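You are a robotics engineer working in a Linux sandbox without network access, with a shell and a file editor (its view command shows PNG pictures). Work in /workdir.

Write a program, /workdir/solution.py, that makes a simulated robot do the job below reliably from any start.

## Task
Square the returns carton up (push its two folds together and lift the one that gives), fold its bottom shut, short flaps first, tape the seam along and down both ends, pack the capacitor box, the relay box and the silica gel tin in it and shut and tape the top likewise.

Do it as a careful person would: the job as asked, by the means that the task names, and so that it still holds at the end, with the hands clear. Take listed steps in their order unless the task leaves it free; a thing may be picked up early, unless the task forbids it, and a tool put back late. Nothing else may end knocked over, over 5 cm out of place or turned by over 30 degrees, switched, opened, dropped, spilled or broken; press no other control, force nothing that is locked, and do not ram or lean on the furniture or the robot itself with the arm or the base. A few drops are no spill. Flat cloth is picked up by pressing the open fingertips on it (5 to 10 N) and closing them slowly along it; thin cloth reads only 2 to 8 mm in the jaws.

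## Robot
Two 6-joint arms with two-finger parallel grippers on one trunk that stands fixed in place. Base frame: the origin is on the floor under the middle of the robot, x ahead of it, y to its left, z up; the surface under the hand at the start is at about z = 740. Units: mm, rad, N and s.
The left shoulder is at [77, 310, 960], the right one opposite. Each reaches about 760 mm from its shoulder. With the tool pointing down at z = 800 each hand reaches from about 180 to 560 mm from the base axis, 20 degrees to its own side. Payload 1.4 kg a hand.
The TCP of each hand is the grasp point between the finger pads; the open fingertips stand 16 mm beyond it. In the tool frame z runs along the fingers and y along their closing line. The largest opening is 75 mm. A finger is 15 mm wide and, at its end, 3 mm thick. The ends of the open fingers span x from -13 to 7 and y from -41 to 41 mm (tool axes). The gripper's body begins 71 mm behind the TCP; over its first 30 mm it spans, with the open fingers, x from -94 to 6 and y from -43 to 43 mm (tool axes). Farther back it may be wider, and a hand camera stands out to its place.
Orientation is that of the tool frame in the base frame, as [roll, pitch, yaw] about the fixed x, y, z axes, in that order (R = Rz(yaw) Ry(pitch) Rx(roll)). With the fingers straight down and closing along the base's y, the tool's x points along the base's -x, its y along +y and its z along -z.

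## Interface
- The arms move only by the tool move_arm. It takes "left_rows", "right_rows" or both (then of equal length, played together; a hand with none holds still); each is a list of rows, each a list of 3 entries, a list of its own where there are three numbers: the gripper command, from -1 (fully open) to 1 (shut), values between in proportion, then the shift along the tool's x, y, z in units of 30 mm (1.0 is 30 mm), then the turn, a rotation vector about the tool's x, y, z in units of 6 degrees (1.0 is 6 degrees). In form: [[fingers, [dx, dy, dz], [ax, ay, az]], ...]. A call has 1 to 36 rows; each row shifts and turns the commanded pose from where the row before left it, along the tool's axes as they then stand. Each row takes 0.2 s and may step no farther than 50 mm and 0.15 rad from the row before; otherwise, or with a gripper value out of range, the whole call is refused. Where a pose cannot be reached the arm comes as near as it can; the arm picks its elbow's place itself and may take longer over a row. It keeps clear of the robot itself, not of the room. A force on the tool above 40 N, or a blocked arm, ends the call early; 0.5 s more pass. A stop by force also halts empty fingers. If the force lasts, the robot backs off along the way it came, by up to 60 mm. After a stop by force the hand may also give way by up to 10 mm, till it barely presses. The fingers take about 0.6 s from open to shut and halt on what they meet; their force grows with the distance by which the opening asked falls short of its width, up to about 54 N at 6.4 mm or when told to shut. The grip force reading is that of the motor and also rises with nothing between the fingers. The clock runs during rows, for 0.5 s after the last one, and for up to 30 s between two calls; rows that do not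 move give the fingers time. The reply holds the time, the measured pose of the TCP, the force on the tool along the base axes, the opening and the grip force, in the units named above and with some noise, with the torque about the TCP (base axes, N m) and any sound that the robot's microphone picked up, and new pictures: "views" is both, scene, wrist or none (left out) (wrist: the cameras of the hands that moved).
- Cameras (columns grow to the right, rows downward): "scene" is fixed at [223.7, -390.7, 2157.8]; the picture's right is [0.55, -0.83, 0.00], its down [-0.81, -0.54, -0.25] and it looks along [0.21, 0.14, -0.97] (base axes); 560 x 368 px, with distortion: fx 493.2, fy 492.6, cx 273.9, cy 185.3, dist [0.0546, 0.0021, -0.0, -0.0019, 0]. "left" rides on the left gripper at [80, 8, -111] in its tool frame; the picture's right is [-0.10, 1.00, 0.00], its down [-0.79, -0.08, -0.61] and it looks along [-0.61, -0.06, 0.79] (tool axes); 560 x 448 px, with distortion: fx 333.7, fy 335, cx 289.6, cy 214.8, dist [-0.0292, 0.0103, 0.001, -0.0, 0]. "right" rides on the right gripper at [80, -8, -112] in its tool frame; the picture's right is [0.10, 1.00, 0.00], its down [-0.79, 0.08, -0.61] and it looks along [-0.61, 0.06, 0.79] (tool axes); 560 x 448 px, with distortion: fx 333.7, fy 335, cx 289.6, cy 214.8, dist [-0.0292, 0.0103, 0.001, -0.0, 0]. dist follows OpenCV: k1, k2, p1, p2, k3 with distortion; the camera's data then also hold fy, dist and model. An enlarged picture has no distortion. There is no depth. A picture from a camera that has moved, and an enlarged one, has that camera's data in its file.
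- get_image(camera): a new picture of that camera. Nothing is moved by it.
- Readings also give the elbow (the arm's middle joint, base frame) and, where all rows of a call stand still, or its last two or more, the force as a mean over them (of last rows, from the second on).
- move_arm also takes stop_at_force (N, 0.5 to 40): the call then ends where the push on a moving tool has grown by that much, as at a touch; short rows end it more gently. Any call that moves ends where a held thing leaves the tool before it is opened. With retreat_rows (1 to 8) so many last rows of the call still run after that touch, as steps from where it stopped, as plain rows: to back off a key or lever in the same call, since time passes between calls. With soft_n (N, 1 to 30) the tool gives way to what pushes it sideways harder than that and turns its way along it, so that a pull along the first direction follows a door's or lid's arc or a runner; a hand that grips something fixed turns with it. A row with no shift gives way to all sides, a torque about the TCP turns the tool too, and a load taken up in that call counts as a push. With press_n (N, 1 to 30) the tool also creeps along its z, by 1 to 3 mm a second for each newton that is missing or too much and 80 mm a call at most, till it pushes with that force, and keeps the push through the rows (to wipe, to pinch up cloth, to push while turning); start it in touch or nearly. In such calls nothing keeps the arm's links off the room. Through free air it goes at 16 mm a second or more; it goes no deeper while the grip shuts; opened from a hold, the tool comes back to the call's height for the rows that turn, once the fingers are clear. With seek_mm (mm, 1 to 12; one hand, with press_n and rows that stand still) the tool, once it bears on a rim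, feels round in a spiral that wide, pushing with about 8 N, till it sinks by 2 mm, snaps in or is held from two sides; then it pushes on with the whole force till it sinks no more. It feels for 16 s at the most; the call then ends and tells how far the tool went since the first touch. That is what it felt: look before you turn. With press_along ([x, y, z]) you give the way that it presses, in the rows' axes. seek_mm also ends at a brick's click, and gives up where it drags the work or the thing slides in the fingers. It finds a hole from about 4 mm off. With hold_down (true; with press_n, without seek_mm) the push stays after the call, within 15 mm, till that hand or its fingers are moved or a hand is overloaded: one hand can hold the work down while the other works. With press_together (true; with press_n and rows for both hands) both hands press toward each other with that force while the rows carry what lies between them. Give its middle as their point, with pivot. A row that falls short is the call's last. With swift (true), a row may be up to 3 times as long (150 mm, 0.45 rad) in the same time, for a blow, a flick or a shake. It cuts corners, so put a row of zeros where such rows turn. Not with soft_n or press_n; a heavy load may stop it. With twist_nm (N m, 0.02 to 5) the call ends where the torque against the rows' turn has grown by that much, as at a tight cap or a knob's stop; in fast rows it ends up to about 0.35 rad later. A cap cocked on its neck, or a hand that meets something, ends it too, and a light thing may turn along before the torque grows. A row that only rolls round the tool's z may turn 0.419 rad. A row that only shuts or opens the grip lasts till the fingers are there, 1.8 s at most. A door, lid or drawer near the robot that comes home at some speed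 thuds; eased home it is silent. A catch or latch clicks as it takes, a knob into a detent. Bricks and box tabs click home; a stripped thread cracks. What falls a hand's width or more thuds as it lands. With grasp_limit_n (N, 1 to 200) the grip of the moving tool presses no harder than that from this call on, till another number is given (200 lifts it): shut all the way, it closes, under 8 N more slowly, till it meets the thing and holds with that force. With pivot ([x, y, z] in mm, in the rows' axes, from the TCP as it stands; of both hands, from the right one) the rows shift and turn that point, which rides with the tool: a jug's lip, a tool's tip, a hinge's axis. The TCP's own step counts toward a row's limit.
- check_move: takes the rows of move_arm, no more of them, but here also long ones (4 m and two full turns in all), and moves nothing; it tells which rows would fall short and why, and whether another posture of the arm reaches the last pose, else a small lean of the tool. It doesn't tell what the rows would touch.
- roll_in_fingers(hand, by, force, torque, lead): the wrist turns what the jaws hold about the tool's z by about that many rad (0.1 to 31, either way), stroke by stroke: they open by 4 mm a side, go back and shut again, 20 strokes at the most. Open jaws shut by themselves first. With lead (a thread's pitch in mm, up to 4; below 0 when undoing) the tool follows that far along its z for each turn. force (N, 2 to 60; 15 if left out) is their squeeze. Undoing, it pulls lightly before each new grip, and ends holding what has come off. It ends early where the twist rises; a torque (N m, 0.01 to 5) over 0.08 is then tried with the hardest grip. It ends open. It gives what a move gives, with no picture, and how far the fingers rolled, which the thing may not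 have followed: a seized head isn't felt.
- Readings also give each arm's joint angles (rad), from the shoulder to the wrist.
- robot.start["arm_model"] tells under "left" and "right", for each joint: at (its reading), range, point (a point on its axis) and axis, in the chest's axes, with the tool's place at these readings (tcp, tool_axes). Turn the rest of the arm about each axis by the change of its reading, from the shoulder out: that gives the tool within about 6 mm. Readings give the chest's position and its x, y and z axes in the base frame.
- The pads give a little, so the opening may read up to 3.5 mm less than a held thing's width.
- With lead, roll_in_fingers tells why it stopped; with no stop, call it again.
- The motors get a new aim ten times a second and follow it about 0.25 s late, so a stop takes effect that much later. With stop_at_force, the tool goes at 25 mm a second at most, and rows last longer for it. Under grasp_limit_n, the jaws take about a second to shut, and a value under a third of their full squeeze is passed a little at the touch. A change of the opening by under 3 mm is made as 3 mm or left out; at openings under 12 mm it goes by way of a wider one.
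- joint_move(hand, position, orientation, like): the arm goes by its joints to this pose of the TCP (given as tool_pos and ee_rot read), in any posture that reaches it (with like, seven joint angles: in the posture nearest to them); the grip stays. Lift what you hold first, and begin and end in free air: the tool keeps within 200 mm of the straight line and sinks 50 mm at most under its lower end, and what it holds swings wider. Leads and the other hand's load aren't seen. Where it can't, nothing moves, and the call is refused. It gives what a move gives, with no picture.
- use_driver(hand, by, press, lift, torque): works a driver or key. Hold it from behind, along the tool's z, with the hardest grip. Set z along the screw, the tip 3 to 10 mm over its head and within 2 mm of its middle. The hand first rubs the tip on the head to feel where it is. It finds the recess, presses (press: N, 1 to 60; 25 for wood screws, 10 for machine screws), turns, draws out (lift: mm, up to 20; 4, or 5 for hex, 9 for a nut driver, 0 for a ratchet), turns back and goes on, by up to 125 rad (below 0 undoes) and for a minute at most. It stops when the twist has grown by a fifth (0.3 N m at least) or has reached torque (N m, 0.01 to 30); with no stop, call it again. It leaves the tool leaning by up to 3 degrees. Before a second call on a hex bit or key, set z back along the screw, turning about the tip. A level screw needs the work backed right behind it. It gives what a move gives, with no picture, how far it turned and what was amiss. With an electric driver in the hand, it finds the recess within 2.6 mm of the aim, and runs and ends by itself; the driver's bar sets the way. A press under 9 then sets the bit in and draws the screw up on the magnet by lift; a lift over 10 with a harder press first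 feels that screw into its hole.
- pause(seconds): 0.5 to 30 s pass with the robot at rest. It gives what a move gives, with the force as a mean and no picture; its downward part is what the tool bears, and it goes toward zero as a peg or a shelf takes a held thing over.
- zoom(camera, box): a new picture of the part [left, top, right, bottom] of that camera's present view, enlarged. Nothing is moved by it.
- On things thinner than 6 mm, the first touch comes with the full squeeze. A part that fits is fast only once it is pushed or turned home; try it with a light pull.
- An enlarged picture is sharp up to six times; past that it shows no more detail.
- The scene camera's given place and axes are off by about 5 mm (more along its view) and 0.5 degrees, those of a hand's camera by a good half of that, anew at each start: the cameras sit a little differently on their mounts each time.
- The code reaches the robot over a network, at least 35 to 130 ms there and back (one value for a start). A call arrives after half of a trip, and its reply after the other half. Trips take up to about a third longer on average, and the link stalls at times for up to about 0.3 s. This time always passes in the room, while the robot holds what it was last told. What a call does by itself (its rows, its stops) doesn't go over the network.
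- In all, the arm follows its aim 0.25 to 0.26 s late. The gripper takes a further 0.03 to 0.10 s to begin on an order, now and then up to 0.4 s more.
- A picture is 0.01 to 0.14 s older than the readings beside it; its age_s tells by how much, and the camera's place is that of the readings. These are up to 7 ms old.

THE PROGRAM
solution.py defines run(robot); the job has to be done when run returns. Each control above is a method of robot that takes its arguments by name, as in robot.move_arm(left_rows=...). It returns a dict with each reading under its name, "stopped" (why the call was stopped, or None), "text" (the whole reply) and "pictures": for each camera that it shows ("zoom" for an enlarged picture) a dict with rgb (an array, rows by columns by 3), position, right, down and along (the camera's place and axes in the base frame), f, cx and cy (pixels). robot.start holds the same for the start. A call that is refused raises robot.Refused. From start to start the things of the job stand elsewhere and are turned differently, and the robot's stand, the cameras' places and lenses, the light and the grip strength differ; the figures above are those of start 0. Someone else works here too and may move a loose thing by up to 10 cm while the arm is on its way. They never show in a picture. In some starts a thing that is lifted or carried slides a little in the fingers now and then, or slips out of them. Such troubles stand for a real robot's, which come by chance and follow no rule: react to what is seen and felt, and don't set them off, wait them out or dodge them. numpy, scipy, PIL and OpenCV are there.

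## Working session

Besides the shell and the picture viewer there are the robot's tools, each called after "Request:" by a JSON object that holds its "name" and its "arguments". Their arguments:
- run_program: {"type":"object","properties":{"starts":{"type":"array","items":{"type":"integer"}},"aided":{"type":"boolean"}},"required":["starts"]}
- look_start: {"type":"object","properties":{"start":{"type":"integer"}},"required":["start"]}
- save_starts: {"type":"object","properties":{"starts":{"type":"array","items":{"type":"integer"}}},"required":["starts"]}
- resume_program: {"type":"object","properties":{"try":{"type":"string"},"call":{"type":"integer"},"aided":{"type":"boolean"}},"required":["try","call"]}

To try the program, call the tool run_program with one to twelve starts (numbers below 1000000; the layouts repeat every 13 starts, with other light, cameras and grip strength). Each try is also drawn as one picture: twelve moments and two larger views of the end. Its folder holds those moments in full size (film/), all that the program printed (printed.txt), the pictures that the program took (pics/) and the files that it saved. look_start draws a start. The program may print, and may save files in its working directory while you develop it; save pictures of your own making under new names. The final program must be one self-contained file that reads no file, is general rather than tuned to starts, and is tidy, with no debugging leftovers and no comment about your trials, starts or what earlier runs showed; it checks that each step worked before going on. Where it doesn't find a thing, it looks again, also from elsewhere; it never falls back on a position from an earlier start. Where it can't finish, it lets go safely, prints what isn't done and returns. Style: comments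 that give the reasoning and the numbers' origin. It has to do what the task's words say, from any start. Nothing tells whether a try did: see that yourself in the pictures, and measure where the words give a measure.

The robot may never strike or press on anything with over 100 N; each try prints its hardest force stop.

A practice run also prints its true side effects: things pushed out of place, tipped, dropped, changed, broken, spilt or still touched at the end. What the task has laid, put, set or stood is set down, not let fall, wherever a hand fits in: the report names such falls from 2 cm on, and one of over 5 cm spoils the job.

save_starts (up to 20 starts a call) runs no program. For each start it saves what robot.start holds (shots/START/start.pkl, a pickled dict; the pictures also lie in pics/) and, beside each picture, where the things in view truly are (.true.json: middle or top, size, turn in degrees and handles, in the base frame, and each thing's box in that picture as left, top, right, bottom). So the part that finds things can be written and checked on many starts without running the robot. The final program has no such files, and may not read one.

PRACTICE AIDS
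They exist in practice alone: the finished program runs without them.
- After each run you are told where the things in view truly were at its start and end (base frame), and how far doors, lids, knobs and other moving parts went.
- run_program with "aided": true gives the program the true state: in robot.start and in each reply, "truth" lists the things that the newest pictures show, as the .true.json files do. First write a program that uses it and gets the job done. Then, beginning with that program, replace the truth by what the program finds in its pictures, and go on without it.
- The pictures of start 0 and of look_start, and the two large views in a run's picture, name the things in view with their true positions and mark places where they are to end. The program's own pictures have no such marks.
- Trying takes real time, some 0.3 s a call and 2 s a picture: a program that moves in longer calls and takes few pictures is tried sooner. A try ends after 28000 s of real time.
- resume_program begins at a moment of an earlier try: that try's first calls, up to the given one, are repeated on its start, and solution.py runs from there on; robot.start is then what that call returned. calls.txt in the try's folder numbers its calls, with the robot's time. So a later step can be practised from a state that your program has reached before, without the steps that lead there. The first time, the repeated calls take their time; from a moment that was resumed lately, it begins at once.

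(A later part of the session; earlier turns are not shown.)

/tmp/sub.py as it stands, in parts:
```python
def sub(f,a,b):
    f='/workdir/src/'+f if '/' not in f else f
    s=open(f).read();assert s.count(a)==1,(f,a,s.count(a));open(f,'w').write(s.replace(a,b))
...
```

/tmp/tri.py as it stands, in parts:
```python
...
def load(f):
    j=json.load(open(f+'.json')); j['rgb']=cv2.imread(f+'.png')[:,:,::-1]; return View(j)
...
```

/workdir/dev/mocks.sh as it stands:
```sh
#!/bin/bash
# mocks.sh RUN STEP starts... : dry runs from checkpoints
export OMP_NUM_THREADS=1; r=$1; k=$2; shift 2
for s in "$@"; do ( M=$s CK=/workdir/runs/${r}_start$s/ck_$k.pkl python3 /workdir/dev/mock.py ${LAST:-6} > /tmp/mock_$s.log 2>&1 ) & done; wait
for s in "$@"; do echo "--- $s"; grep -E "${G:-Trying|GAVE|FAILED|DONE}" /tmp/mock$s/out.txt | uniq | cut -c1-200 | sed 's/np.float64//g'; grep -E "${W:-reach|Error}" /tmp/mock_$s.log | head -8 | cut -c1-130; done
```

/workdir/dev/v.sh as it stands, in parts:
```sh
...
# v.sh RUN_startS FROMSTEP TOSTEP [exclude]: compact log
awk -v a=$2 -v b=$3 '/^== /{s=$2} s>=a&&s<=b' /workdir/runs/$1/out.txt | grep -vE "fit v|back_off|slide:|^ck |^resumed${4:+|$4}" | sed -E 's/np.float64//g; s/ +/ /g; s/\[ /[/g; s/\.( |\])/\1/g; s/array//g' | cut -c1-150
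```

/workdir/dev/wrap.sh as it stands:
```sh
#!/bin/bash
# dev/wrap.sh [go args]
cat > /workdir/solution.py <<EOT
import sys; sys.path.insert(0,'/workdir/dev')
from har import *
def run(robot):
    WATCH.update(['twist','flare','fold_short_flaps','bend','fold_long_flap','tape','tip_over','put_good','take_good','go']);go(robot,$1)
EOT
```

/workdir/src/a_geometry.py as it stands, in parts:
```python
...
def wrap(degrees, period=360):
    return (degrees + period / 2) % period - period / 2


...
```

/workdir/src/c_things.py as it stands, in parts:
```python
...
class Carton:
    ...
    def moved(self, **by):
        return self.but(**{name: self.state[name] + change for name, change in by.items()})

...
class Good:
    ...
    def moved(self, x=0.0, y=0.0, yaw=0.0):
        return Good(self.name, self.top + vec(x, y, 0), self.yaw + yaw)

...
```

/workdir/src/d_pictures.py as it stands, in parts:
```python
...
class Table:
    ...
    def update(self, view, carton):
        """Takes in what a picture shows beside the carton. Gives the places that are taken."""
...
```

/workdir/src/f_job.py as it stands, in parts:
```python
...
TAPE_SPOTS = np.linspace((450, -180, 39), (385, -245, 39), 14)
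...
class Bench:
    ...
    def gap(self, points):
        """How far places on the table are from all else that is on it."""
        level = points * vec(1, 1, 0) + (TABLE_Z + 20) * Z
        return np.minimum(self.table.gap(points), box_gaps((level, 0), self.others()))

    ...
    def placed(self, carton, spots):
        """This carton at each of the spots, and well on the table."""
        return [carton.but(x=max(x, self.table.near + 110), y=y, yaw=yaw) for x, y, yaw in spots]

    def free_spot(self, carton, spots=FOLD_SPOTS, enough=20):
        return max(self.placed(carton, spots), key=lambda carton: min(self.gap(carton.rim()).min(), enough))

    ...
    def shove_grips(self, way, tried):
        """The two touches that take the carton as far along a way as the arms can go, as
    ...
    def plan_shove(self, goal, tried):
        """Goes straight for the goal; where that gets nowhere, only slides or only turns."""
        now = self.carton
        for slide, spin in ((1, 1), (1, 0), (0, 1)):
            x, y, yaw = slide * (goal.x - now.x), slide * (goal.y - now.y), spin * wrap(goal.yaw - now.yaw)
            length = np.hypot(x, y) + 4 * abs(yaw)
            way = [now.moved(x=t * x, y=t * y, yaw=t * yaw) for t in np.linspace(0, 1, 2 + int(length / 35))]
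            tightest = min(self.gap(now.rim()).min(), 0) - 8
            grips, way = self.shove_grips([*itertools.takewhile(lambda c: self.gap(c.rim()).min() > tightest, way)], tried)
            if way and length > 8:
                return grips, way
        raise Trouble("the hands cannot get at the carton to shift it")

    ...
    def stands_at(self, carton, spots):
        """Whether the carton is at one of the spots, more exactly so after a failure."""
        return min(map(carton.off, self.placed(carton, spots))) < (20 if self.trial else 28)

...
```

```bash
cd /workdir && export OMP_NUM_THREADS=1 && cat > /tmp/t1.py <<'E'
import sys; sys.path.insert(0,'/workdir/dev')
from dbg import *
import pickle
job,n,k,_=pickle.load(open('/tmp/mock160/ck_7.pkl','rb'))
JOINT_ERRORS.update(job.JE)
c=job.carton
print(c.x,c.y,c.yaw,c.flaps,job.table.near)
print({n:(np.round(g.top),round(g.yaw)) for n,g in job.goods.items() if g})
goal=job.free_spot(c,TAPE_SPOTS);print(goal.x,goal.y,goal.yaw,job.gap(goal.rim()).min(),job.gap(c.rim()).min())
for g in job.placed(c,TAPE_SPOTS):print(round(g.x),round(g.y),round(job.gap(g.rim()).min()),end=' | ')
print()
now=c
for slide, spin in ((1, 1), (1, 0), (0, 1)):
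    x, y, yaw = slide * (goal.x - now.x), slide * (goal.y - now.y), spin * wrap(goal.yaw - now.yaw)
    length = np.hypot(x, y) + 4 * abs(yaw)
    way = [now.moved(x=t * x, y=t * y, yaw=t * yaw) for t in np.linspace(0, 1, 2 + int(length / 35))]
    print([round(job.gap(w.rim()).min()) for w in way])
    tightest = min(job.gap(now.rim()).min(), 0) - 8
    g,w=job.shove_grips([*itertools.takewhile(lambda c: job.gap(c.rim()).min() > tightest, way)], [])
    print(len(way),len(w))
print(job.table.tall)
E
python3 /tmp/t1.py 2>&1 | sed 's/np.float64//g' | cut -c1-600; cat src/b_motion.py
```

```text
428.0 -245.0 0.5999999999999996 (52, 88, 52, 88) 220.0
{'relay box': (array([441.,  60., 782.]), 70), 'capacitor box': (array([493., -41., 788.]), 65), 'silica gel tin': (array([286., 127., 793.]), 6)}
400.0 -230.0 39.0 23.370906368677005 -1.6291684192449551
450 -180 -20 | 445 -185 -17 | 440 -190 -16 | 435 -195 -12 | 430 -200 -8 | 425 -205 -4 | 420 -210 -2 | 415 -215 2 | 410 -220 9 | 405 -225 16 | 400 -230 23 | 395 -235 30 | 390 -240 38 | 385 -245 45 | 
[-2, -11, -11, -4, -2, 17, 23]
7 0
[-2, -14]
2 0
[-2, -10, -10, -2, 2, 11]
6 0
[(array([ 750., -344.,  880.]), array([220.,  66., 140.]), array([[ 0., -1.,  0.],
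       [ 1.,  0.,  0.],
       [ 0.,  0.,  1.]]))]


# ----------------------------------------------------------------------------- motion
NOTHING = np.zeros((0, 4))


class Trouble(Exception):
    """A step did not work out."""


class Arms:
    """Moves the two arms, and keeps track of the commanded poses that rows start from."""

    def __init__(self, robot):
        self.robot = robot
        self.reading = robot.start
        self.command = {h: self.pose(h) for h in HANDS}
        self.grip = {h: float(np.clip(1 - self.width(h) / 37.5, -1, 1)) for h in HANDS}
        self.load = dict.fromkeys(HANDS, NOTHING)  # balls of what a hand carries
        self.unsure = set()  # hands whose commanded pose is known only roughly
        self.sounds = []
        self.random = np.random.default_rng(0)

    def as_read(self, hand):
        return vec(*self.reading[hand + "_tool_pos"]), Rotation.from_euler("xyz", self.reading[hand + "_ee_rot"]).as_matrix()

    def pose(self, hand):
        return corrected(hand, self.as_read(hand), JOINT_ERRORS[hand])

    def correct(self, hand, errors):
        self.command[hand] = corrected(hand, self.command[hand], errors - JOINT_ERRORS[hand])
        JOINT_ERRORS[hand] = errors

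    def point(self, hand, point=FINGERTIP):
        p, R = self.pose(hand)
        return p + R @ point

    def force(self, hand):
        return vec(*self.reading[hand + "_wrist_force"])

    def width(self, hand):
        return self.reading[hand + "_grip_width"]

    def joints(self, hand):
        return inverse(hand, *self.command[hand])[0]

    def balls(self, hand, q=None, grip=None):
        tool = np.vstack([hand_balls(hand, self.grip[hand] if grip is None else grip), self.load[hand]])
        return arm_balls(hand, self.joints(hand) if q is None else q, tool)

    def play(self, paths, settle=1, **options):
        """Runs paths (hand: one pose a row) together. Returns whether they ran to their end."""
        count = max(len(path) for path in paths.values()) + settle
        paths = {h: list(path) + [path[-1]] * (count - len(path)) for h, path in paths.items()}
        for first in range(0, count, 36):
            rows = {}
            for hand, path in paths.items():
                part = path[first:first + 36]
                told = [corrected(hand, pose, -JOINT_ERRORS[hand]) for pose in (self.command[hand], *part)]
                rows[hand + "_rows"] = [[self.grip[hand], (R0.T @ (p - p0) / 30).tolist(), (rotvec(R0.T @ R) / (6 * DEG)).tolist()]
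                                        for (p0, R0), (p, R) in zip(told, told[1:])]
                self.command[hand] = part[-1]
            self.reading = self.robot.move_arm(**rows, **options)
            self.sounds += re.findall("rip|snap|thud", str(self.reading.get("heard")))
            if self.reading["stopped"] or "out of reach" in self.reading["text"]:
                # The robot takes its command back to about where the tool has got to.
                # After a mishap it does so for both hands, even for one that was only pressing on something.
                mishap = re.search("left the tool|passed its limit", self.reading["text"])
                for hand in HANDS if mishap else paths:
                    self.command[hand] = self.pose(hand)
                    self.unsure.add(hand)
                return False
        return True

    def move(self, *stations, step=20.0, swing=0.1, settle=1, **options):
        """Straight lines through stations ({hand: pose}); the hands reach each one together.
        step (mm) and swing (rad) are the most that a row of 0.2 s covers."""
        paths = {h: [self.command[h]] for h in stations[0]}
        for station in stations:
            legs = {h: (p - paths[h][-1][0], rotvec(paths[h][-1][1].T @ R)) for h, (p, R) in station.items()}
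            n = int(max(max(np.linalg.norm(d) / step, np.linalg.norm(w) / swing) for d, w in legs.values())) + 1
            for hand, (d, w) in legs.items():
                p, R = paths[hand][-1]
                paths[hand] += [(p + d * i / n, R @ Rotation.from_rotvec(w * i / n).as_matrix())
                                for i in range(1, n + 1)]
        return self.play({h: path[1:] for h, path in paths.items()}, settle, **options)

    def wait(self, seconds):
        self.reading = self.robot.pause(seconds=seconds)

    def shifted(self, hand, by):
        p, R = self.command[hand]
        return p + by, R

    def fingers(self, grips, rows=3, **options):
        self.grip.update(grips)
        self.play({h: [self.command[h]] for h in grips}, rows - 1, **options)

    def make_up(self, hand):
        """Makes up for the millimetres by which the soft arm has come to rest beside its aim."""
        short = (self.command[hand][0] - self.pose(hand)[0]) * vec(1, 1, 0)
        if np.linalg.norm(short) > 3:
            self.move({hand: self.shifted(hand, short)}, step=5)

    def land(self, hand, level, drop=50, force=6):
        """Lowers a hand until it meets something at about this level, and gives its fingertips' height."""
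        p, R = self.command[hand]
        for share in (1, 1.7, 2.4):
            self.move({hand: (p - drop * Z, R)}, step=2.5, stop_at_force=share * force)
            self.command[hand] = vec(p[0], p[1], self.command[hand][0][2]), R  # a touch leaves it on its line
            if self.point(hand)[2] < level + 9:  # higher up, the joints' friction may have passed for a touch
                break
        return self.point(hand)[2]

    def room(self, hand, p, R, boxes, grip=None, other=None, pinched=()):
        """How comfortable poses are, in mm: the least of the clearance (the fingertips, which
        are to touch things, aside) and the reach margin, with 0.01 rad counted as 1 mm.
        In a pinch, the fingers are clear of all but the boxes that are pinched."""
        q, spare = inverse(hand, p, R)
        room, within = 100 * spare, spare > 0
        if within.any():
            balls = self.balls(hand, q[within], grip)
            gaps = np.minimum(np.delete(arm_gaps(hand, balls, boxes), [] if pinched else FINGERTIP_BALLS, -1).min(-1),
                              box_gaps(balls, pinched)[:, 2 * len(FINGER_BALLS):].min(-1))
            room[within] = np.minimum(room[within], gaps if other is None else np.minimum(gaps, ball_gap(balls, other) - 10))
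        return room

    def least_room(self, hand, poses, boxes, grip=None, other=None):
        return self.room(hand, *stack(poses), boxes, grip, other).min()

    def easiest(self, hand, options, poses, boxes, grip=None, enough=10.0):
        """The first of the options whose poses leave enough room, or else the one that leaves most."""
        return max(options, key=lambda option: min(enough, self.least_room(hand, poses(option), boxes, grip)))

    def route(self, hand, goal, other, boxes, margin):
        """Joint angles of a way to `goal` that keeps clear of the boxes and the other arm's balls,
        and its clearances. It is direct if it can be, else found by a two-tree random search and
        shortened. Like a rubber band, it is then pushed off whatever it passes closely."""
        start = self.joints(hand)

        def gaps(q):
            balls, spare = self.balls(hand, q), inverse(hand, *forward(hand, q)[:2])[1]
            return np.concatenate([arm_gaps(hand, balls, boxes), np.stack([ball_gap(balls, other) - 10, 1000 * spare], -1)], -1)

        def clearance(q):
            return gaps(q).min(-1)

        def spread(way, apart):
            marks = np.r_[0, np.cumsum(np.abs(np.diff(way, axis=0)).max(1))]
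            return np.array([np.interp(np.linspace(0, marks[-1], 3 + int(marks[-1] / apart)), marks, q) for q in np.transpose(way)]).T

        ends = [(forward(hand, q)[0], clearance(q) - 2) for q in (start, goal)]

        def free(*way):
            q = spread(way, 0.035)
            p = forward(hand, q)[0]
            # Near its ends the way may be as tight as those ends are.
            need = np.min([c + 0.2 * np.linalg.norm(p - e, axis=1) for e, c in ends], 0)
            return bool((clearance(q) >= np.minimum(need, margin)).all())

        trees = [[(start, None)], [(goal, None)]]
        way = [start, goal] if free(start, goal) else None
        for trial in range(1500):
            if way:
                break
            tree, far = trees[trial % 2], trees[1 - trial % 2]
            middle = start + (goal - start) * self.random.random()
            aim = np.clip(middle + self.random.normal(size=6) * vec(0.3, 0.4, 0.5, 0.6, 0.5, 0.5) * (1 + trial / 500),
                          LOW + 0.1, HIGH - vec(0.1, 0.1, 0.5, 0.1, 0.2, 0.1))
            aim[2], aim[4] = max(aim[2], 0.45), max(aim[4], -1.33)
            near = min(tree, key=lambda node: np.abs(node[0] - aim).sum())
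            aim = near[0] + (aim - near[0]) * min(1.0, self.random.uniform(0.1, 0.7) / np.abs(aim - near[0]).max())
            if not free(near[0], aim):
                continue
            tree.append((aim, near))
            meet = min(far, key=lambda node: np.abs(node[0] - aim).sum())
            if free(aim, meet[0]):
                halves = []
                for node in (tree[-1], meet):
                    halves.append([])
                    while node:
                        halves[-1].append(node[0])
                        node = node[1]
                way = (halves[0][::-1] + halves[1])[::-1 if trial % 2 else 1]
        if not way:
            raise Trouble("no clear way for the %s arm" % hand)
        for _ in range(30 if len(way) > 2 else 0):
            i, j = sorted(self.random.choice(len(way) - 1, 2, replace=False))
            a = way[i] + (way[i + 1] - way[i]) * self.random.random()
            b = way[j] + (way[j + 1] - way[j]) * self.random.random()
            if free(a, b):
                way = way[:i + 1] + [a, b] + way[j + 1:]
        band = spread(way, 0.07)
        for _ in range(20 if clearance(band).min() < 40 else 0):
            crowding = np.exp(-gaps(band[1:-1, None] + 0.01 * np.eye(7, 6)).clip(min=0) / 9).sum(-1)
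            slope = crowding[:, :6] - crowding[:, 6:]
            band[1:-1] += 0.3 * np.diff(band, 2, axis=0) - 0.02 * slope / (np.linalg.norm(slope, axis=1, keepdims=True) + 0.04)
            way = band.copy() if free(*band) else way
        way = spread(way, 0.004)
        return way, clearance(way)

    def reset(self, hand):
        """Rows are steps, so an error in the commanded pose would last. A move by joints sets it anew."""
        p, R = corrected(hand, self.command[hand], -JOINT_ERRORS[hand])
        self.unsure.remove(hand)
        with contextlib.suppress(self.robot.Refused):
            self.reading = self.robot.joint_move(hand=hand, position=p.tolist(), like=list(self.reading[hand + "_joint angles"]),
                                                 orientation=Rotation.from_matrix(R).as_euler("xyz").tolist())

    def travel(self, goals, boxes, grips=None, margin=22.0, step=42.0):
        """Takes hands through free air to their goal poses, one after the other, or together
        where their ways allow it. The grips change before the hands set off."""
        ways, ends = {}, {}
        for hand, goal in goals.items():
            ends[hand], spare = inverse(hand, *goal)
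            if spare < 0:
                raise Trouble("a pose is out of the %s arm's reach" % hand)
        for hand in self.unsure & set(goals):
            self.reset(hand)
        wait = 2 * any(self.grip[hand] != grip for hand, grip in (grips or {}).items())
        self.grip.update(grips or {})
        # A hand whose goal is still taken up by the other arm goes second.
        for hand in sorted(goals, key=lambda h: -ball_gap(self.balls(h, ends[h]), self.balls(OTHER[h]))):
            other = OTHER[hand]
            fine, clear = self.route(hand, ends[hand], self.balls(other, ends[other] if ways else None), boxes, margin)
            ps, Rs = forward(hand, fine)[:2]
            length = np.maximum(np.linalg.norm(np.diff(ps, axis=0), axis=1) / step,
                                np.linalg.norm(rotvec(np.swapaxes(Rs[:-1], 1, 2) @ Rs[1:]), axis=1) / 0.125)
            # The arm follows late and so cuts corners, the less the slower it goes.
            length = np.r_[0, np.cumsum(length / np.clip(clear[1:] / 50, 0.4, 1))]
            marks = np.linspace(0, length[-1], 2 + int(length[-1]))[1:]
            ways[hand] = np.vstack([fine[[0] * wait], fine[np.searchsorted(length, marks[:-1])], ends[hand]])
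        count = max(len(q) for q in ways.values())
        both = [self.balls(h, q[np.minimum(np.arange(count), len(q) - 1)]) for h, q in ways.items()]
        together = len(both) == 2 and ball_gap(*both).min() > 40
        for group in [list(ways)] if together else [[h] for h in ways]:
            if not self.play({h: list(zip(*forward(h, ways[h])[:2])) for h in group}):
                raise Trouble("an arm was stopped on its way")
```

```bash
cd /workdir && awk '/^class Table/,/^def [a-z]/' src/d_pictures.py | head -70; cat src/i_packing.py
```

```text
class Table:
    """Where the table's mat is bare, and what stands up behind the work."""

    def __init__(self, view, carton):
        self.bare = np.ones(MAP.shape[:2], bool)  # until it is seen not to be
        self.edge = 0
        self.update(view, carton)
        # The near edge: the first row of the map that is mostly mat.
        counts = (self.bare & view.sees(MAP)).sum(1)
        self.edge = np.argmax(counts > 0.6 * np.percentile(counts, 80))
        self.near = min(MAP[self.edge, 0, 0], 370)
        # What reaches in from behind (the leaflet on its stand) may be as tall as that, 280 mm.
        self.tall = []
        for part in blobs(self.update(view, carton) & (MAP[..., 0] > 560) & (np.abs(MAP[..., 1] + 285) < 415), 300):
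            if part[-3:].any():
                middle, size, angle = cv2.minAreaRect(MAP[part][:, :2].astype(np.float32))
                self.tall.append(box((*middle, TABLE_Z + 140), (*size, 280), turn(Z, angle * DEG)))

    def update(self, view, carton):
        """Takes in what a picture shows beside the carton. Gives the places that are taken."""
        red, blue, light = np.moveaxis(view.sample(view.tones(1.5), MAP), -1, 0)
        behind = view.sample(view.drawn([carton.outline().reshape(-1, 3)]) | view.hidden, MAP) > 0
        seen = view.sees(MAP) & ~(cv2.dilate(behind.astype(np.uint8), np.ones((7, 7))) > 0)
        # The mat is green, though glare may bleach it nearly white.
        green = (red + blue < np.interp(light, (-0.3, -0.1), (-0.15, -0.06))) & (red < 0.04) & (blue < -0.03)
        self.bare[seen] = green[seen]
        taken = ~self.bare
        taken[:self.edge] = False
        taken = np.any([np.zeros_like(taken), *blobs(opened(taken, 6), 80)], 0)
        outside, inside = (cv2.distanceTransform(m.astype(np.uint8), cv2.DIST_L2, 5) for m in (~taken, taken))
        self.gaps = CELL * (outside - inside)
        return taken

    def gap(self, points):
        """The distance from these places to the nearest that was not bare (below 0 inside those)."""
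        cells = np.round((points[..., :2] - MAP[0, 0, :2]) / CELL).astype(int)
        i, j = np.moveaxis(np.clip(cells, 0, np.array(self.gaps.shape) - 1), -1, 0)
        return self.gaps[i, j]


class Packing(Bench):
    """Packs the goods. The right hand reaches into the carton; the left one passes it what lies too far."""
    # Places (u, v) on the carton's floor that the hand can reach between the upright flaps.
    SLOTS = {"capacitor box": (-42, -29), "relay box": (-42, 40), "silica gel tin": (58, -12)}
    LEANS = (0, 10, 20, 30, 40, 50, -15)

    def hold_rooms(self, hand, goods, holds, boxes):
        """The room for each hold (columns) on each of some goods (rows), on it and above it."""
        p, R = stack(good.pose(hold) for good in goods for hold in holds)
        rooms = [self.arms.room(hand, p + by, R, boxes, -1) for by in (0 * Z, 50 * Z, R @ vec(20, 0, -75))]
        return np.min(rooms, 0).reshape(len(goods), len(holds))

    def best_hold(self, hand, good, lean, boxes):
        """The best hold with this lean, and its worth: the room, less a share for being askew.
        Jaws that are up to 24 degrees off a box's sides still pull it straight as they shut."""
        headings = range(0, 360, 15) if good.round else [way + off for way in (0, 180) for off in (0, -12, 12, -24, 24)]
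        holds = list(itertools.product(headings, [lean], (0, -10, 10, -20, 20)))
        askew = [0.35 * abs(side) + 0.3 * abs(wrap(heading, 180)) * (not good.round) for heading, _, side in holds]
        worth = np.minimum(self.hold_rooms(hand, [good], holds, boxes)[0], 15) - askew
        return worth.max(), holds[worth.argmax()]

    def slot(self, name):
        """The places that a good passes on its way down into the carton, where it ends in its slot."""
        carton, (u, v), height = self.carton, self.SLOTS[name], Good.SIZES[name][2]
        return [Good(name, carton.at(u, share * v, 8 + height + up), carton.yaw + 90)
                for up, share in ((215, 0), (170, 0), (125, 0), (80, 0), (60, 1), (0, 1))]

    def find_good(self, name):
        """Looks for a good with the scene camera, and where that fails, with the left hand's."""
        self.goods[name] = None
        self.eyes.make_way(grid(np.arange(260, 740, 40), np.arange(-80, 400, 40)), self.boxes())
        self.goods[name] = self.spot_good(self.eyes.view(), name)
        for x, y in ((480, 120), (630, 120), (630, 280), (480, 280), (330, 200), (340, 40), (560, -10)):
            if self.goods[name]:
                return
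            spot = vec(x, y, TABLE_Z + 6 + Good.SIZES[name][2])
            good, score = match_rim(self.eyes.peer("left", spot, Z, self.boxes(), [210]), Good(name, spot, 0), 110, 2.0, 88)
            self.goods[name] = good if score > 0.55 else None
        self.expect(self.goods[name], "the %s is not to be found" % name)

    def take_good(self, hand, name, hold):
        arms, guess = self.arms, self.goods[name]
        p, R = guess.pose(hold)
        arms.travel({hand: (p + R @ vec(20, 0, -75), R)}, self.boxes(), {hand: -1})
        seen, score = match_solid(self.eyes.from_hand(hand), guess)
        self.confirm(score > 0.45, guess.top, name)
        x, y, _ = (seen.top - guess.top) * (score > 0.33)
        good = self.goods[name] = guess.moved(x, y)
        self.expect(arms.move({hand: good.pose(hold, 38)}, step=12), "the %s is out of reach" % name)
        arms.make_up(hand)
        # The lower fingertip feels for what the good stands on; both then shut some 12 mm above that.
        tilt = 41 * abs(np.sin(hold[2] * DEG))
        level = good.top[2] - good.size[2] + tilt
        self.expect(arms.land(hand, level + 6, 75) < level + 24, "a finger came down on the %s" % name)
        arms.move({hand: arms.shifted(hand, (5 + max(12 - tilt, 0)) * Z)}, step=5)
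        arms.fingers({hand: 1}, 7, grasp_limit_n=12)  # no harder than is good for a light box
        self.held[hand], arms.load[hand] = (good, hold), good.balls(hold)
        above = {hand: arms.shifted(hand, 55 * Z)}
        if not arms.move(above, step=8):  # a box that settles in the jaws ends the move as if it had left them
            arms.move(above, step=8)
        self.mind_good(hand)

    def mind_good(self, hand):
        good = self.held[hand][0]  # held askew, it reads wider than it is
        self.expect(-6 < self.arms.width(hand) - good.size[1] < 12, "the %s is not in the hand" % good.name)

    def put_good(self, hand, good, hold, away):
        """Lowers a good until it stands, and lets go. `away` is where the hand goes from there."""
        arms = self.arms
        arms.move({hand: good.pose(hold, 25)}, step=10)
        arms.land(hand, good.top[2] - 18, 55)
        self.expect(arms.pose(hand)[0][2] - good.pose(hold)[0][2] < 22, "the %s came down on something" % good.name)
        self.expect(arms.width(hand) > 20, "the %s is not in the hand" % good.name)
        arms.fingers({hand: max(1 - (max(arms.width(hand), good.size[1]) + 10) / 37.5, -1)})
        del self.held[hand]
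        arms.load[hand] = NOTHING
        arms.move({hand: arms.shifted(hand, 30 * Z)}, *[{hand: pose} for pose in away], step=15)

    def draw_out(self, good, boxes):
        """Drags a good that lies too far out, or hemmed in, to where the left hand can take it."""
        def worth(way):
            clear = min(box_gaps((good.top + share * way + good.rim()[0] - 15 * Z, 0), boxes).min() for share in (0.5, 1))
            return max(self.best_hold("left", good.moved(*way[:2]), lean, boxes)[0] for lean in (0, 20, 40)) + 10 * min(clear, 0)

        self.drag("left", good.top, 20, max((length * way for length in (40, 80) for way in CIRCLE[::4]), key=worth), 11)

    def pass_on(self, name, lean, boxes):
        """The left hand sets a good where the right one can take it with this lean."""
        good = self.goods[name]
        places = [Good(name, vec(x, y, TABLE_Z + 4 + good.size[2]), yaw) for x in range(300, 511, 30) for y in range(-70, 171, 30)
                  for yaw in ([0] if good.round else range(0, 180, 30)) if x > self.table.near + 35]
        gaps = np.array([box_gaps((place.top + place.rim()[0] - 20 * Z, 0), boxes).min() for place in places])
        places = [place for place, gap in zip(places, gaps) if gap > max(min(gaps.max() - 5, 27), 10)] or [good]
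        headings = range(0, 360, 45 if good.round else 180)
        taking = self.hold_rooms("right", places, [(heading, lean, 0) for heading in headings], boxes).max(1)
        # On the bare mat a good stands straighter than on the edge of the board.
        bare = np.array([self.table.gap(place.top + place.rim()[0]).min() > 0 for place in places])
        plans = []
        for own in self.LEANS:
            worth, hold = self.best_hold("left", good, own, boxes)
            # A good that comes down tilted by 12 degrees turns flat in the jaws.
            holds = [(heading, own - tilt, 0) for tilt in (0, 12) for heading in headings]
            putting = self.hold_rooms("left", places, holds, boxes).clip(max=18) - [0.4 * (own - lean) for _, lean, _ in holds]
            scores = np.minimum(np.minimum(putting.max(1), taking), 18) + 4 * bare
            best = scores.argmax()
            plans.append((min(worth + 6, scores[best]) + 0.2 * worth - 0.03 * abs(own), hold, scores[best], places[best], holds[putting[best].argmax()]))
        _, hold, room, place, put = max(plans, key=lambda plan: plan[0])
        if self.hold_rooms("left", [good], [hold], boxes) < -2:
            self.draw_out(good, boxes)
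            raise Trouble("the %s had to be drawn within reach" % name)
        if room < 7 and not self.stands_at(self.carton, FOLD_SPOTS[-3:]):
            self.bring(FOLD_SPOTS[-3:])
            raise Trouble("there was no room to pass the %s on" % name)
        self.take_good("left", name, hold)
        self.arms.travel({"left": place.pose(put, 55)}, self.boxes(), step=25)
        self.put_good("left", place, put, [place.pose(put, 70)])
        self.goods[name] = place

    def pack(self, name):
        arms = self.arms
        self.look()
        self.bring(FOLD_SPOTS)
        if self.trial or not self.goods[name]:
            self.find_good(name)
        way = self.slot(name)
        holds = list(itertools.product((0, 180), range(10, 36, 5), (0, -6, 6, -12, 12)))
        rooms = arms.room("right", *stack(good.pose(hold) for good in way for hold in holds), self.carton.well(), -0.6).reshape(len(way), -1)
        # Brushing a flap from the inside does no harm, but coming down on its edge does.
        worth = np.minimum(rooms[:4].min(0), 20) + np.minimum(rooms[4:].min(0), 6) - np.abs(holds) @ vec(0, 0.05, 0.3)
        hold = holds[worth.argmax()]
        good, self.goods[name] = self.goods[name], None
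        boxes, self.goods[name] = self.boxes(), good
        if self.best_hold("right", good, hold[1], boxes)[0] < 8:
            self.pass_on(name, hold[1], boxes)
        taking = self.best_hold("right", self.goods[name], hold[1], boxes)[1]
        in_use = np.vstack([self.goods[name].top + 240 * CIRCLE, self.carton.rim()])
        self.eyes.make_way(in_use, self.boxes(), ["left"], [self.goods[name].pose(taking, 35)])
        self.take_good("right", name, taking)
        arms.travel({"right": way[0].pose(hold)}, self.boxes(), step=25)
        self.mind_good("right")
        self.expect(self.still_there(), "the carton has been moved")
        self.expect(arms.move(*[{"right": good.pose(hold)} for good in way[1:4]], step=10, stop_at_force=12), "the hand met a flap's edge")
        arms.move({"right": way[4].pose(hold)}, step=6)
        self.put_good("right", way[5], hold, [good.pose(hold) for good in way[4::-1]])
        del self.goods[name]
```

```bash
cd /workdir && export OMP_NUM_THREADS=1 && python3 - <<'E'
import sys; sys.path.insert(0,'dev')
from sub import *
sub('f_job.py','''        """Goes straight for the goal; where that gets nowhere, only slides or only turns."""
        now = self.carton
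        for slide, spin in ((1, 1), (1, 0), (0, 1)):
            x, y, yaw = slide * (goal.x - now.x), slide * (goal.y - now.y), spin * wrap(goal.yaw - now.yaw)
            length''','''        """Goes straight for the goal; where that gets nowhere, only slides, only turns, or draws away from what hems it in."""
        now = self.carton
        slide, spin = (goal.x - now.x, goal.y - now.y, 0), wrap(goal.yaw - now.yaw)
        asides = sorted(35 * CIRCLE[::4], key=lambda by: -self.gap(now.moved(yaw=spin / 3).rim() + by).min())[:2]
        for (x, y, _), yaw in ((slide, spin), (slide, 0), (0 * Z, spin), *itertools.product(asides, (spin, 0))):
            length''')
E
grep -n "^CIRCLE" src/*.py; dev/wrap.sh ""; cat > /tmp/t1.py <<'E'
import sys; sys.path.insert(0,'/workdir/dev')
from dbg import *
import pickle,time
job,n,k,_=pickle.load(open('/tmp/mock160/ck_7.pkl','rb'))
JOINT_ERRORS.update(job.JE)
goal=job.free_spot(job.carton,TAPE_SPOTS)
for i in range(3):
    t=time.time();g,w=job.plan_shove(goal,[]);print([(round(c.x),round(c.y),round(c.yaw),round(job.gap(c.rim()).min())) for c in w],time.time()-t)
    job.carton=w[-1]
    if job.stands_at(job.carton,TAPE_SPOTS):break
E
python3 /tmp/t1.py 2>&1 | sed 's/np.float64//g' | cut -c1-600
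```

```text
src/c_things.py:6:CIRCLE = turn(Z, np.arange(32) * np.pi / 16) @ X
[(428, -245, 1, -2), (424, -249, 7, -7), (420, -253, 13, 0), (416, -257, 20, 9), (412, -261, 26, 21), (407, -266, 33, 30), (403, -270, 39, 46)] 1.5884473323822021
[(403, -270, 39, 46), (402, -250, 39, 38), (400, -230, 39, 23)] 0.44126129150390625
```

```bash
cd /workdir && export OMP_NUM_THREADS=1 && ls runs/109_start146 | grep "ck_.*pkl" | tr '\n' ' '; time G="Trying|GAVE|FAILED|DONE|==" dev/mocks.sh 109 9 146 2>&1 | head -30
```

```text
ck_1.pkl ck_10.pkl ck_11.pkl ck_12.pkl ck_13.pkl ck_14.pkl ck_15.pkl ck_16.pkl ck_2.pkl ck_3.pkl ck_4.pkl ck_5.pkl ck_6.pkl ck_7.pkl ck_8.pkl ck_9.pkl --- 146
== 9 pack the capacitor box call=370 t=724 real=0 cpu=0
== 10 pack the relay box call=402 t=810 real=5 cpu=5
== 11 pack the silica gel tin call=434 t=891 real=9 cpu=9
== 12 fold the top's short flaps call=452 t=942 real=10 cpu=11
== 13 fold the top's far flap call=468 t=985 real=15 cpu=15
== 14 fold the top's near flap call=484 t=1024 real=20 cpu=20
== 15 tape the top call=497 t=1054 real=23 cpu=24
== 16 put the tape gun back call=568 t=1198 real=37 cpu=37
DONE
WARN reach right -0.06 [ 85.2  10.7 134.3 -40.3 -58.1 -39.8]   after      @ [-142,12,52] 
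WARN reach right -0.03 [ 83.9   9.8 136.4 -41.5 -58.  -42. ]   after      @ [-142,-8,52] 
WARN reach right -0.02 [ 83.1   9.5 137.3 -41.3 -61.  -47. ]   after      @ [-136,-9,52] 
WARN reach right -0.02 [ 83.1  10.7 137.9 -43.  -60.9 -46.5]   after      @ [-136,-9,52] 
WARN reach right -0.02 [ 83.1  13.2 138.9 -46.3 -60.8 -46. ]   after      @ [-136,-22,52]
WARN reach right -0.02 [ 83.1  15.6 139.7 -49.5 -60.8 -46. ]   after      @ [-136,-34,52]
WARN reach right -0.02 [ 83.1  18.3 140.3 -52.8 -60.8 -46. ]   after      @ [-136,-46,52]
WARN reach right -0.02 [ 83.1  20.6 140.8 -55.6 -60.8 -46. ]   after      @ [-136,-58,52]
real	0m37.655s
user	0m36.462s
sys	0m1.178s
```

Request:
{"name": "run_program", "arguments": {"starts": [157,160,161,162,163,164,165,166,167,168,169,171], "aided": true}}

```text
start 157: the program ran to its end; ended at 1007 s after 492 calls; force stops 0; side effects: none; picture: runs/119_start157/film.png
truly, at the start (base frame, mm): returns carton middle [414.0, -127.0, 742.0], turned -115.0 degrees; capacitor box middle [470.0, 149.0, 769.0], turned 34.0 degrees; returns carton inside top [374.0, -108.0, 828.0], turned -115.0 degrees; relay box middle [350.0, 190.0, 766.0], turned -103.0 degrees; silica gel tin middle [309.0, 97.0, 768.0], turned 163.0 degrees; returns carton back wall middle [341.0, -281.0, 752.0], turned to 178.0 degrees (shut 90.0, open 0.0); returns carton back bottom flap middle [257.0, -240.0, 752.0], turned to 0.0 degrees (shut 90.0, open 0.0); returns board middle [348.0, 191.0, 744.0], turned -103.0 degrees; returns carton front bottom flap middle [330.0, -87.0, 742.0], turned to 0.0 degrees (shut 90.0, open 0.0); returns carton right wall middle [326.0, -312.0, 745.0], turned to 2.0 degrees (shut 90.0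, open 0.0); returns carton left wall middle [429.0, -95.0, 749.0], turned to 2.0 degrees (shut 90.0, open 0.0); returns carton right bottom flap middle [245.0, -274.0, 745.0], turned to -0.0 degrees (shut 90.0, open 0.0); returns carton left bottom flap middle [348.0, -57.0, 749.0], turned to 0.0 degrees (shut 90.0, open 0.0); returns carton back top flap middle [426.0, -321.0, 752.0], turned to 0.0 degrees (shut 90.0, open 0.0); returns carton front top flap middle [499.0, -168.0, 742.0], turned to 0.0 degrees (shut 90.0, open 0.0); returns carton right top flap middle [407.0, -351.0, 745.0], turned to -0.0 degrees (shut 90.0, open 0.0)
truly, at the end (base frame, mm): returns carton middle [351.0, -198.0, 876.0], turned -75.0 degrees; capacitor box middle [470.0, 149.0, 769.0], turned 34.0 degrees; relay box middle [350.0, 190.0, 766.0], turned -103.0 degrees; silica gel tin middle [309.0, 97.0, 768.0], turned 163.0 degrees; returns carton front bottom flap middle [385.0, -189.0, 953.0], turned to 53.3 degrees (shut 90.0, open 0.0); returns carton back bottom flap middle [488.0, -167.0, 953.0], turned to 52.4 degrees (shut 90.0, open 0.0); returns carton right bottom flap middle [458.0, -254.0, 924.0], turned to 89.5 degrees (shut 90.0, open 0.0); returns carton left bottom flap middle [414.0, -102.0, 924.0], turned to 88.9 degrees (shut 90.0, open 0.0); returns carton right wall middle [468.0, -296.0, 876.0], turned to 87.7 degrees (shut 90.0, open 0.0); returns carton left wall middle [404.0, -60.0, 876.0], turned to 87.7 degrees (shut 90.0, open 0.0); returns carton back wall middle [521.0, -159.0, 876.0], turned to 92.3 degrees (shut 90.0, open 0.0); returns carton front top flap middle [350.0, -198.0, 783.0], turned to -1.5 degrees (shut 90.0, open 0.0); returns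 carton right top flap middle [468.0, -296.0, 787.0], turned to -0.0 degrees (shut 90.0, open 0.0); returns carton left top flap middle [404.0, -61.0, 787.0], turned to 0.4 degrees (shut 90.0, open 0.0); returns carton back top flap middle [520.0, -159.0, 783.0], turned to 1.4 degrees (shut 90.0, open 0.0); returns board middle [348.0, 191.0, 744.0], turned -103.0 degrees
truly, parts that move: returns carton back wall turns from 90 (shut) to 0 (open) degrees: 178 at the start, 55.5 to 178 on the way, 92.3 at the end; returns carton back bottom flap turns from 90 (shut) to 0 (open) degrees: 0 at the start, -9.6 to 90.3 on the way, 52.4 at the end; returns carton front bottom flap turns from 90 (shut) to 0 (open) degrees: 0 at the start, -8 to 90.3 on the way, 53.3 at the end; returns carton right wall turns from 90 (shut) to 0 (open) degrees: 2 at the start, 2 to 124.5 on the way, 87.7 at the end; returns carton left wall turns from 90 (shut) to 0 (open) degrees: 2 at the start, 2 to 124.5 on the way, 87.7 at the end; returns carton right bottom flap turns from 90 (shut) to 0 (open) degrees: -0 at the start, -3.8 to 130.8 on the way, 89.5 at the end; returns carton left bottom flap turns from 90 (shut) to 0 (open) degrees: 0 at the start, -19.6 to 118.3 on the way, 88.9 at the end; returns carton back top flap turns from 90 (shut) to 0 (open) degrees: 0 at the start, 0 to 5.9 on the way, 1.4 at the end

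start 160: the program ran to its end; ended at 1327 s after 680 calls; force stops 0; side effects: none; picture: runs/119_start160/film.png
truly, at the start (base frame, mm): returns carton middle [429.0, -274.0, 742.0], turned -98.0 degrees; capacitor box middle [499.0, -38.0, 769.0], turned -115.0 degrees; returns carton inside top [385.0, -268.0, 828.0], turned -98.0 degrees; relay box middle [448.0, 64.0, 766.0], turned -110.0 degrees; silica gel tin middle [293.0, 137.0, 763.0], turned 147.0 degrees; returns carton front bottom flap middle [336.0, -261.0, 742.0], turned to 0.0 degrees (shut 90.0, open 0.0); returns carton left bottom flap middle [345.0, -227.0, 749.0], turned to 0.0 degrees (shut 90.0, open 0.0); returns carton back bottom flap middle [312.0, -429.0, 752.0], turned to 0.0 degrees (shut 90.0, open 0.0); returns carton left wall middle [434.0, -239.0, 749.0], turned to 2.0 degrees (shut 90.0, open 0.0); returns carton back wall middle [405.0, -442.0, 752.0], turned to 178.0 degrees (shut 90.0, open 0.0); returns carton left top flap middle [523.0, -252.0, 749.0], turned to 0.0 degrees (shut 90.0, open 0.0); returns carton front top flap middle [522.0, -288.0, 742.0], turned to 0.0 degrees (shut 90.0, open 0.0); returns carton back top flap middle [498.0, -456.0, 752.0], turned to 0.0 degrees (shut 90.0, open 0.0); returns board middle [446.0, 65.0, 744.0], turned -110.0 degrees
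truly, at the end (base frame, mm): returns carton middle [502.0, -149.0, 792.0], turned -50.0 degrees; returns carton left wall middle [358.0, -114.0, 792.0], turned to 88.8 degrees (shut 90.0, open 0.0); returns carton left top flap middle [387.0, -146.0, 839.0], turned to 90.0 degrees (shut 90.0, open 0.0); returns carton left bottom flap middle [387.0, -146.0, 745.0], turned to 89.7 degrees (shut 90.0, open 0.0); returns carton front top flap middle [469.0, -177.0, 843.0], turned to 90.3 degrees (shut 90.0, open 0.0); returns carton back top flap middle [405.0, -236.0, 843.0], turned to 90.2 degrees (shut 90.0, open 0.0); returns board middle [446.0, 65.0, 744.0], turned -110.0 degrees; returns carton back wall middle [372.0, -264.0, 792.0], turned to 91.2 degrees (shut 90.0, open 0.0); red tape gun middle [441.0, -705.0, 769.0], turned 9.0 degrees; returns carton front bottom flap middle [469.0, -177.0, 742.0], turned to 90.0 degrees (shut 90.0, open 0.0); returns carton back bottom flap middle [405.0, -236.0, 742.0], turned to 90.0 degrees (shut 90.0, open 0.0); returns carton right top flap middle [487.0, -267.0, 839.0], turned to 90.0 degrees (shut 90.0, open 0.0); returns carton right wall middle [516.0, -300.0, 792.0], turned to 88.8 degrees (shut 90.0, open 0.0)
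truly, parts that move: returns carton front bottom flap turns from 90 (shut) to 0 (open) degrees: 0 at the start, -10.1 to 90.3 on the way, 90 at the end; returns carton left bottom flap turns from 90 (shut) to 0 (open) degrees: 0 at the start, -19.7 to 123.8 on the way, 89.7 at the end; returns carton back bottom flap turns from 90 (shut) to 0 (open) degrees: 0 at the start, -10.2 to 90.3 on the way, 90 at the end; returns carton left wall turns from 90 (shut) to 0 (open) degrees: 2 at the start, 2 to 128.7 on the way, 88.8 at the end; returns carton back wall turns from 90 (shut) to 0 (open) degrees: 178 at the start, 51.3 to 178 on the way, 91.2 at the end; returns carton left top flap turns from 90 (shut) to 0 (open) degrees: 0 at the start, -1.8 to 110.2 on the way, 90 at the end; returns carton front top flap turns from 90 (shut) to 0 (open) degrees: 0 at the start, -22 to 90.3 on the way, 90.3 at the end; returns carton back top flap turns from 90 (shut) to 0 (open) degrees: 0 at the start, -3 to 90.3 on the way, 90.2 at the end

start 161: the program ran to its end; ended at 1398 s after 716 calls; force stops 0; side effects: none; picture: runs/119_start161/film.png
truly, at the start (base frame, mm): returns carton middle [468.0, -130.0, 742.0], turned -85.0 degrees; capacitor box middle [630.0, 83.0, 769.0], turned -83.0 degrees; returns carton inside top [424.0, -133.0, 828.0], turned -85.0 degrees; relay box middle [538.0, 147.0, 766.0], turned -92.0 degrees; silica gel tin middle [425.0, 216.0, 771.0], turned 142.0 degrees; returns carton left bottom flap middle [376.0, -102.0, 749.0], turned to 0.0 degrees (shut 90.0, open 0.0); returns carton front bottom flap middle [375.0, -137.0, 742.0], turned to 0.0 degrees (shut 90.0, open 0.0); returns carton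 left wall middle [466.0, -95.0, 749.0], turned to 2.0 degrees (shut 90.0, open 0.0); returns carton back bottom flap middle [389.0, -306.0, 752.0], turned to 0.0 degrees (shut 90.0, open 0.0); returns carton back wall middle [482.0, -299.0, 752.0], turned to 178.0 degrees (shut 90.0, open 0.0); returns carton left top flap middle [555.0, -87.0, 749.0], turned to 0.0 degrees (shut 90.0, open 0.0); returns carton front top flap middle [562.0, -122.0, 742.0], turned to 0.0 degrees (shut 90.0, open 0.0); returns carton back top flap middle [576.0, -291.0, 752.0], turned to 0.0 degrees (shut 90.0, open 0.0); returns board middle [536.0, 147.0, 744.0], turned -92.0 degrees
truly, at the end (base frame, mm): returns carton middle [527.0, -127.0, 792.0], turned -50.0 degrees; returns carton left wall middle [383.0, -91.0, 792.0], turned to 88.8 degrees (shut 90.0, open 0.0); returns carton left top flap middle [411.0, -123.0, 839.0], turned to 90.0 degrees (shut 90.0, open 0.0); returns carton left bottom flap middle [411.0, -123.0, 745.0], turned to 89.7 degrees (shut 90.0, open 0.0); returns carton front top flap middle [494.0, -155.0, 843.0], turned to 90.3 degrees (shut 90.0, open 0.0); returns carton back top flap middle [429.0, -213.0, 843.0], turned to 90.2 degrees (shut 90.0, open 0.0); returns carton back wall middle [396.0, -241.0, 792.0], turned to 91.2 degrees (shut 90.0, open 0.0); red tape gun middle [558.0, -592.0, 769.0], turned 3.0 degrees; returns carton front bottom flap middle [494.0, -155.0, 742.0], turned to 90.0 degrees (shut 90.0, open 0.0); returns carton back bottom flap middle [429.0, -213.0, 742.0], turned to 90.0 degrees (shut 90.0, open 0.0); returns carton right top flap middle [512.0, -244.0, 839.0], turned to 90.0 degrees (shut 90.0, open 0.0);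 returns board middle [536.0, 147.0, 744.0], turned -92.0 degrees; returns carton right wall middle [540.0, -277.0, 792.0], turned to 88.8 degrees (shut 90.0, open 0.0)
truly, parts that move: returns carton left bottom flap turns from 90 (shut) to 0 (open) degrees: 0 at the start, -18.1 to 122.5 on the way, 89.7 at the end; returns carton front bottom flap turns from 90 (shut) to 0 (open) degrees: 0 at the start, -9.2 to 90.3 on the way, 90 at the end; returns carton left wall turns from 90 (shut) to 0 (open) degrees: 2 at the start, 2 to 126.3 on the way, 88.8 at the end; returns carton back bottom flap turns from 90 (shut) to 0 (open) degrees: 0 at the start, -9.3 to 90.3 on the way, 90 at the end; returns carton back wall turns from 90 (shut) to 0 (open) degrees: 178 at the start, 53.7 to 178 on the way, 91.2 at the end; returns carton left top flap turns from 90 (shut) to 0 (open) degrees: 0 at the start, 0 to 113.5 on the way, 90 at the end; returns carton front top flap turns from 90 (shut) to 0 (open) degrees: 0 at the start, -16.7 to 90.3 on the way, 90.3 at the end; returns carton back top flap turns from 90 (shut) to 0 (open) degrees: 0 at the start, -1.8 to 90.3 on the way, 90.2 at the end

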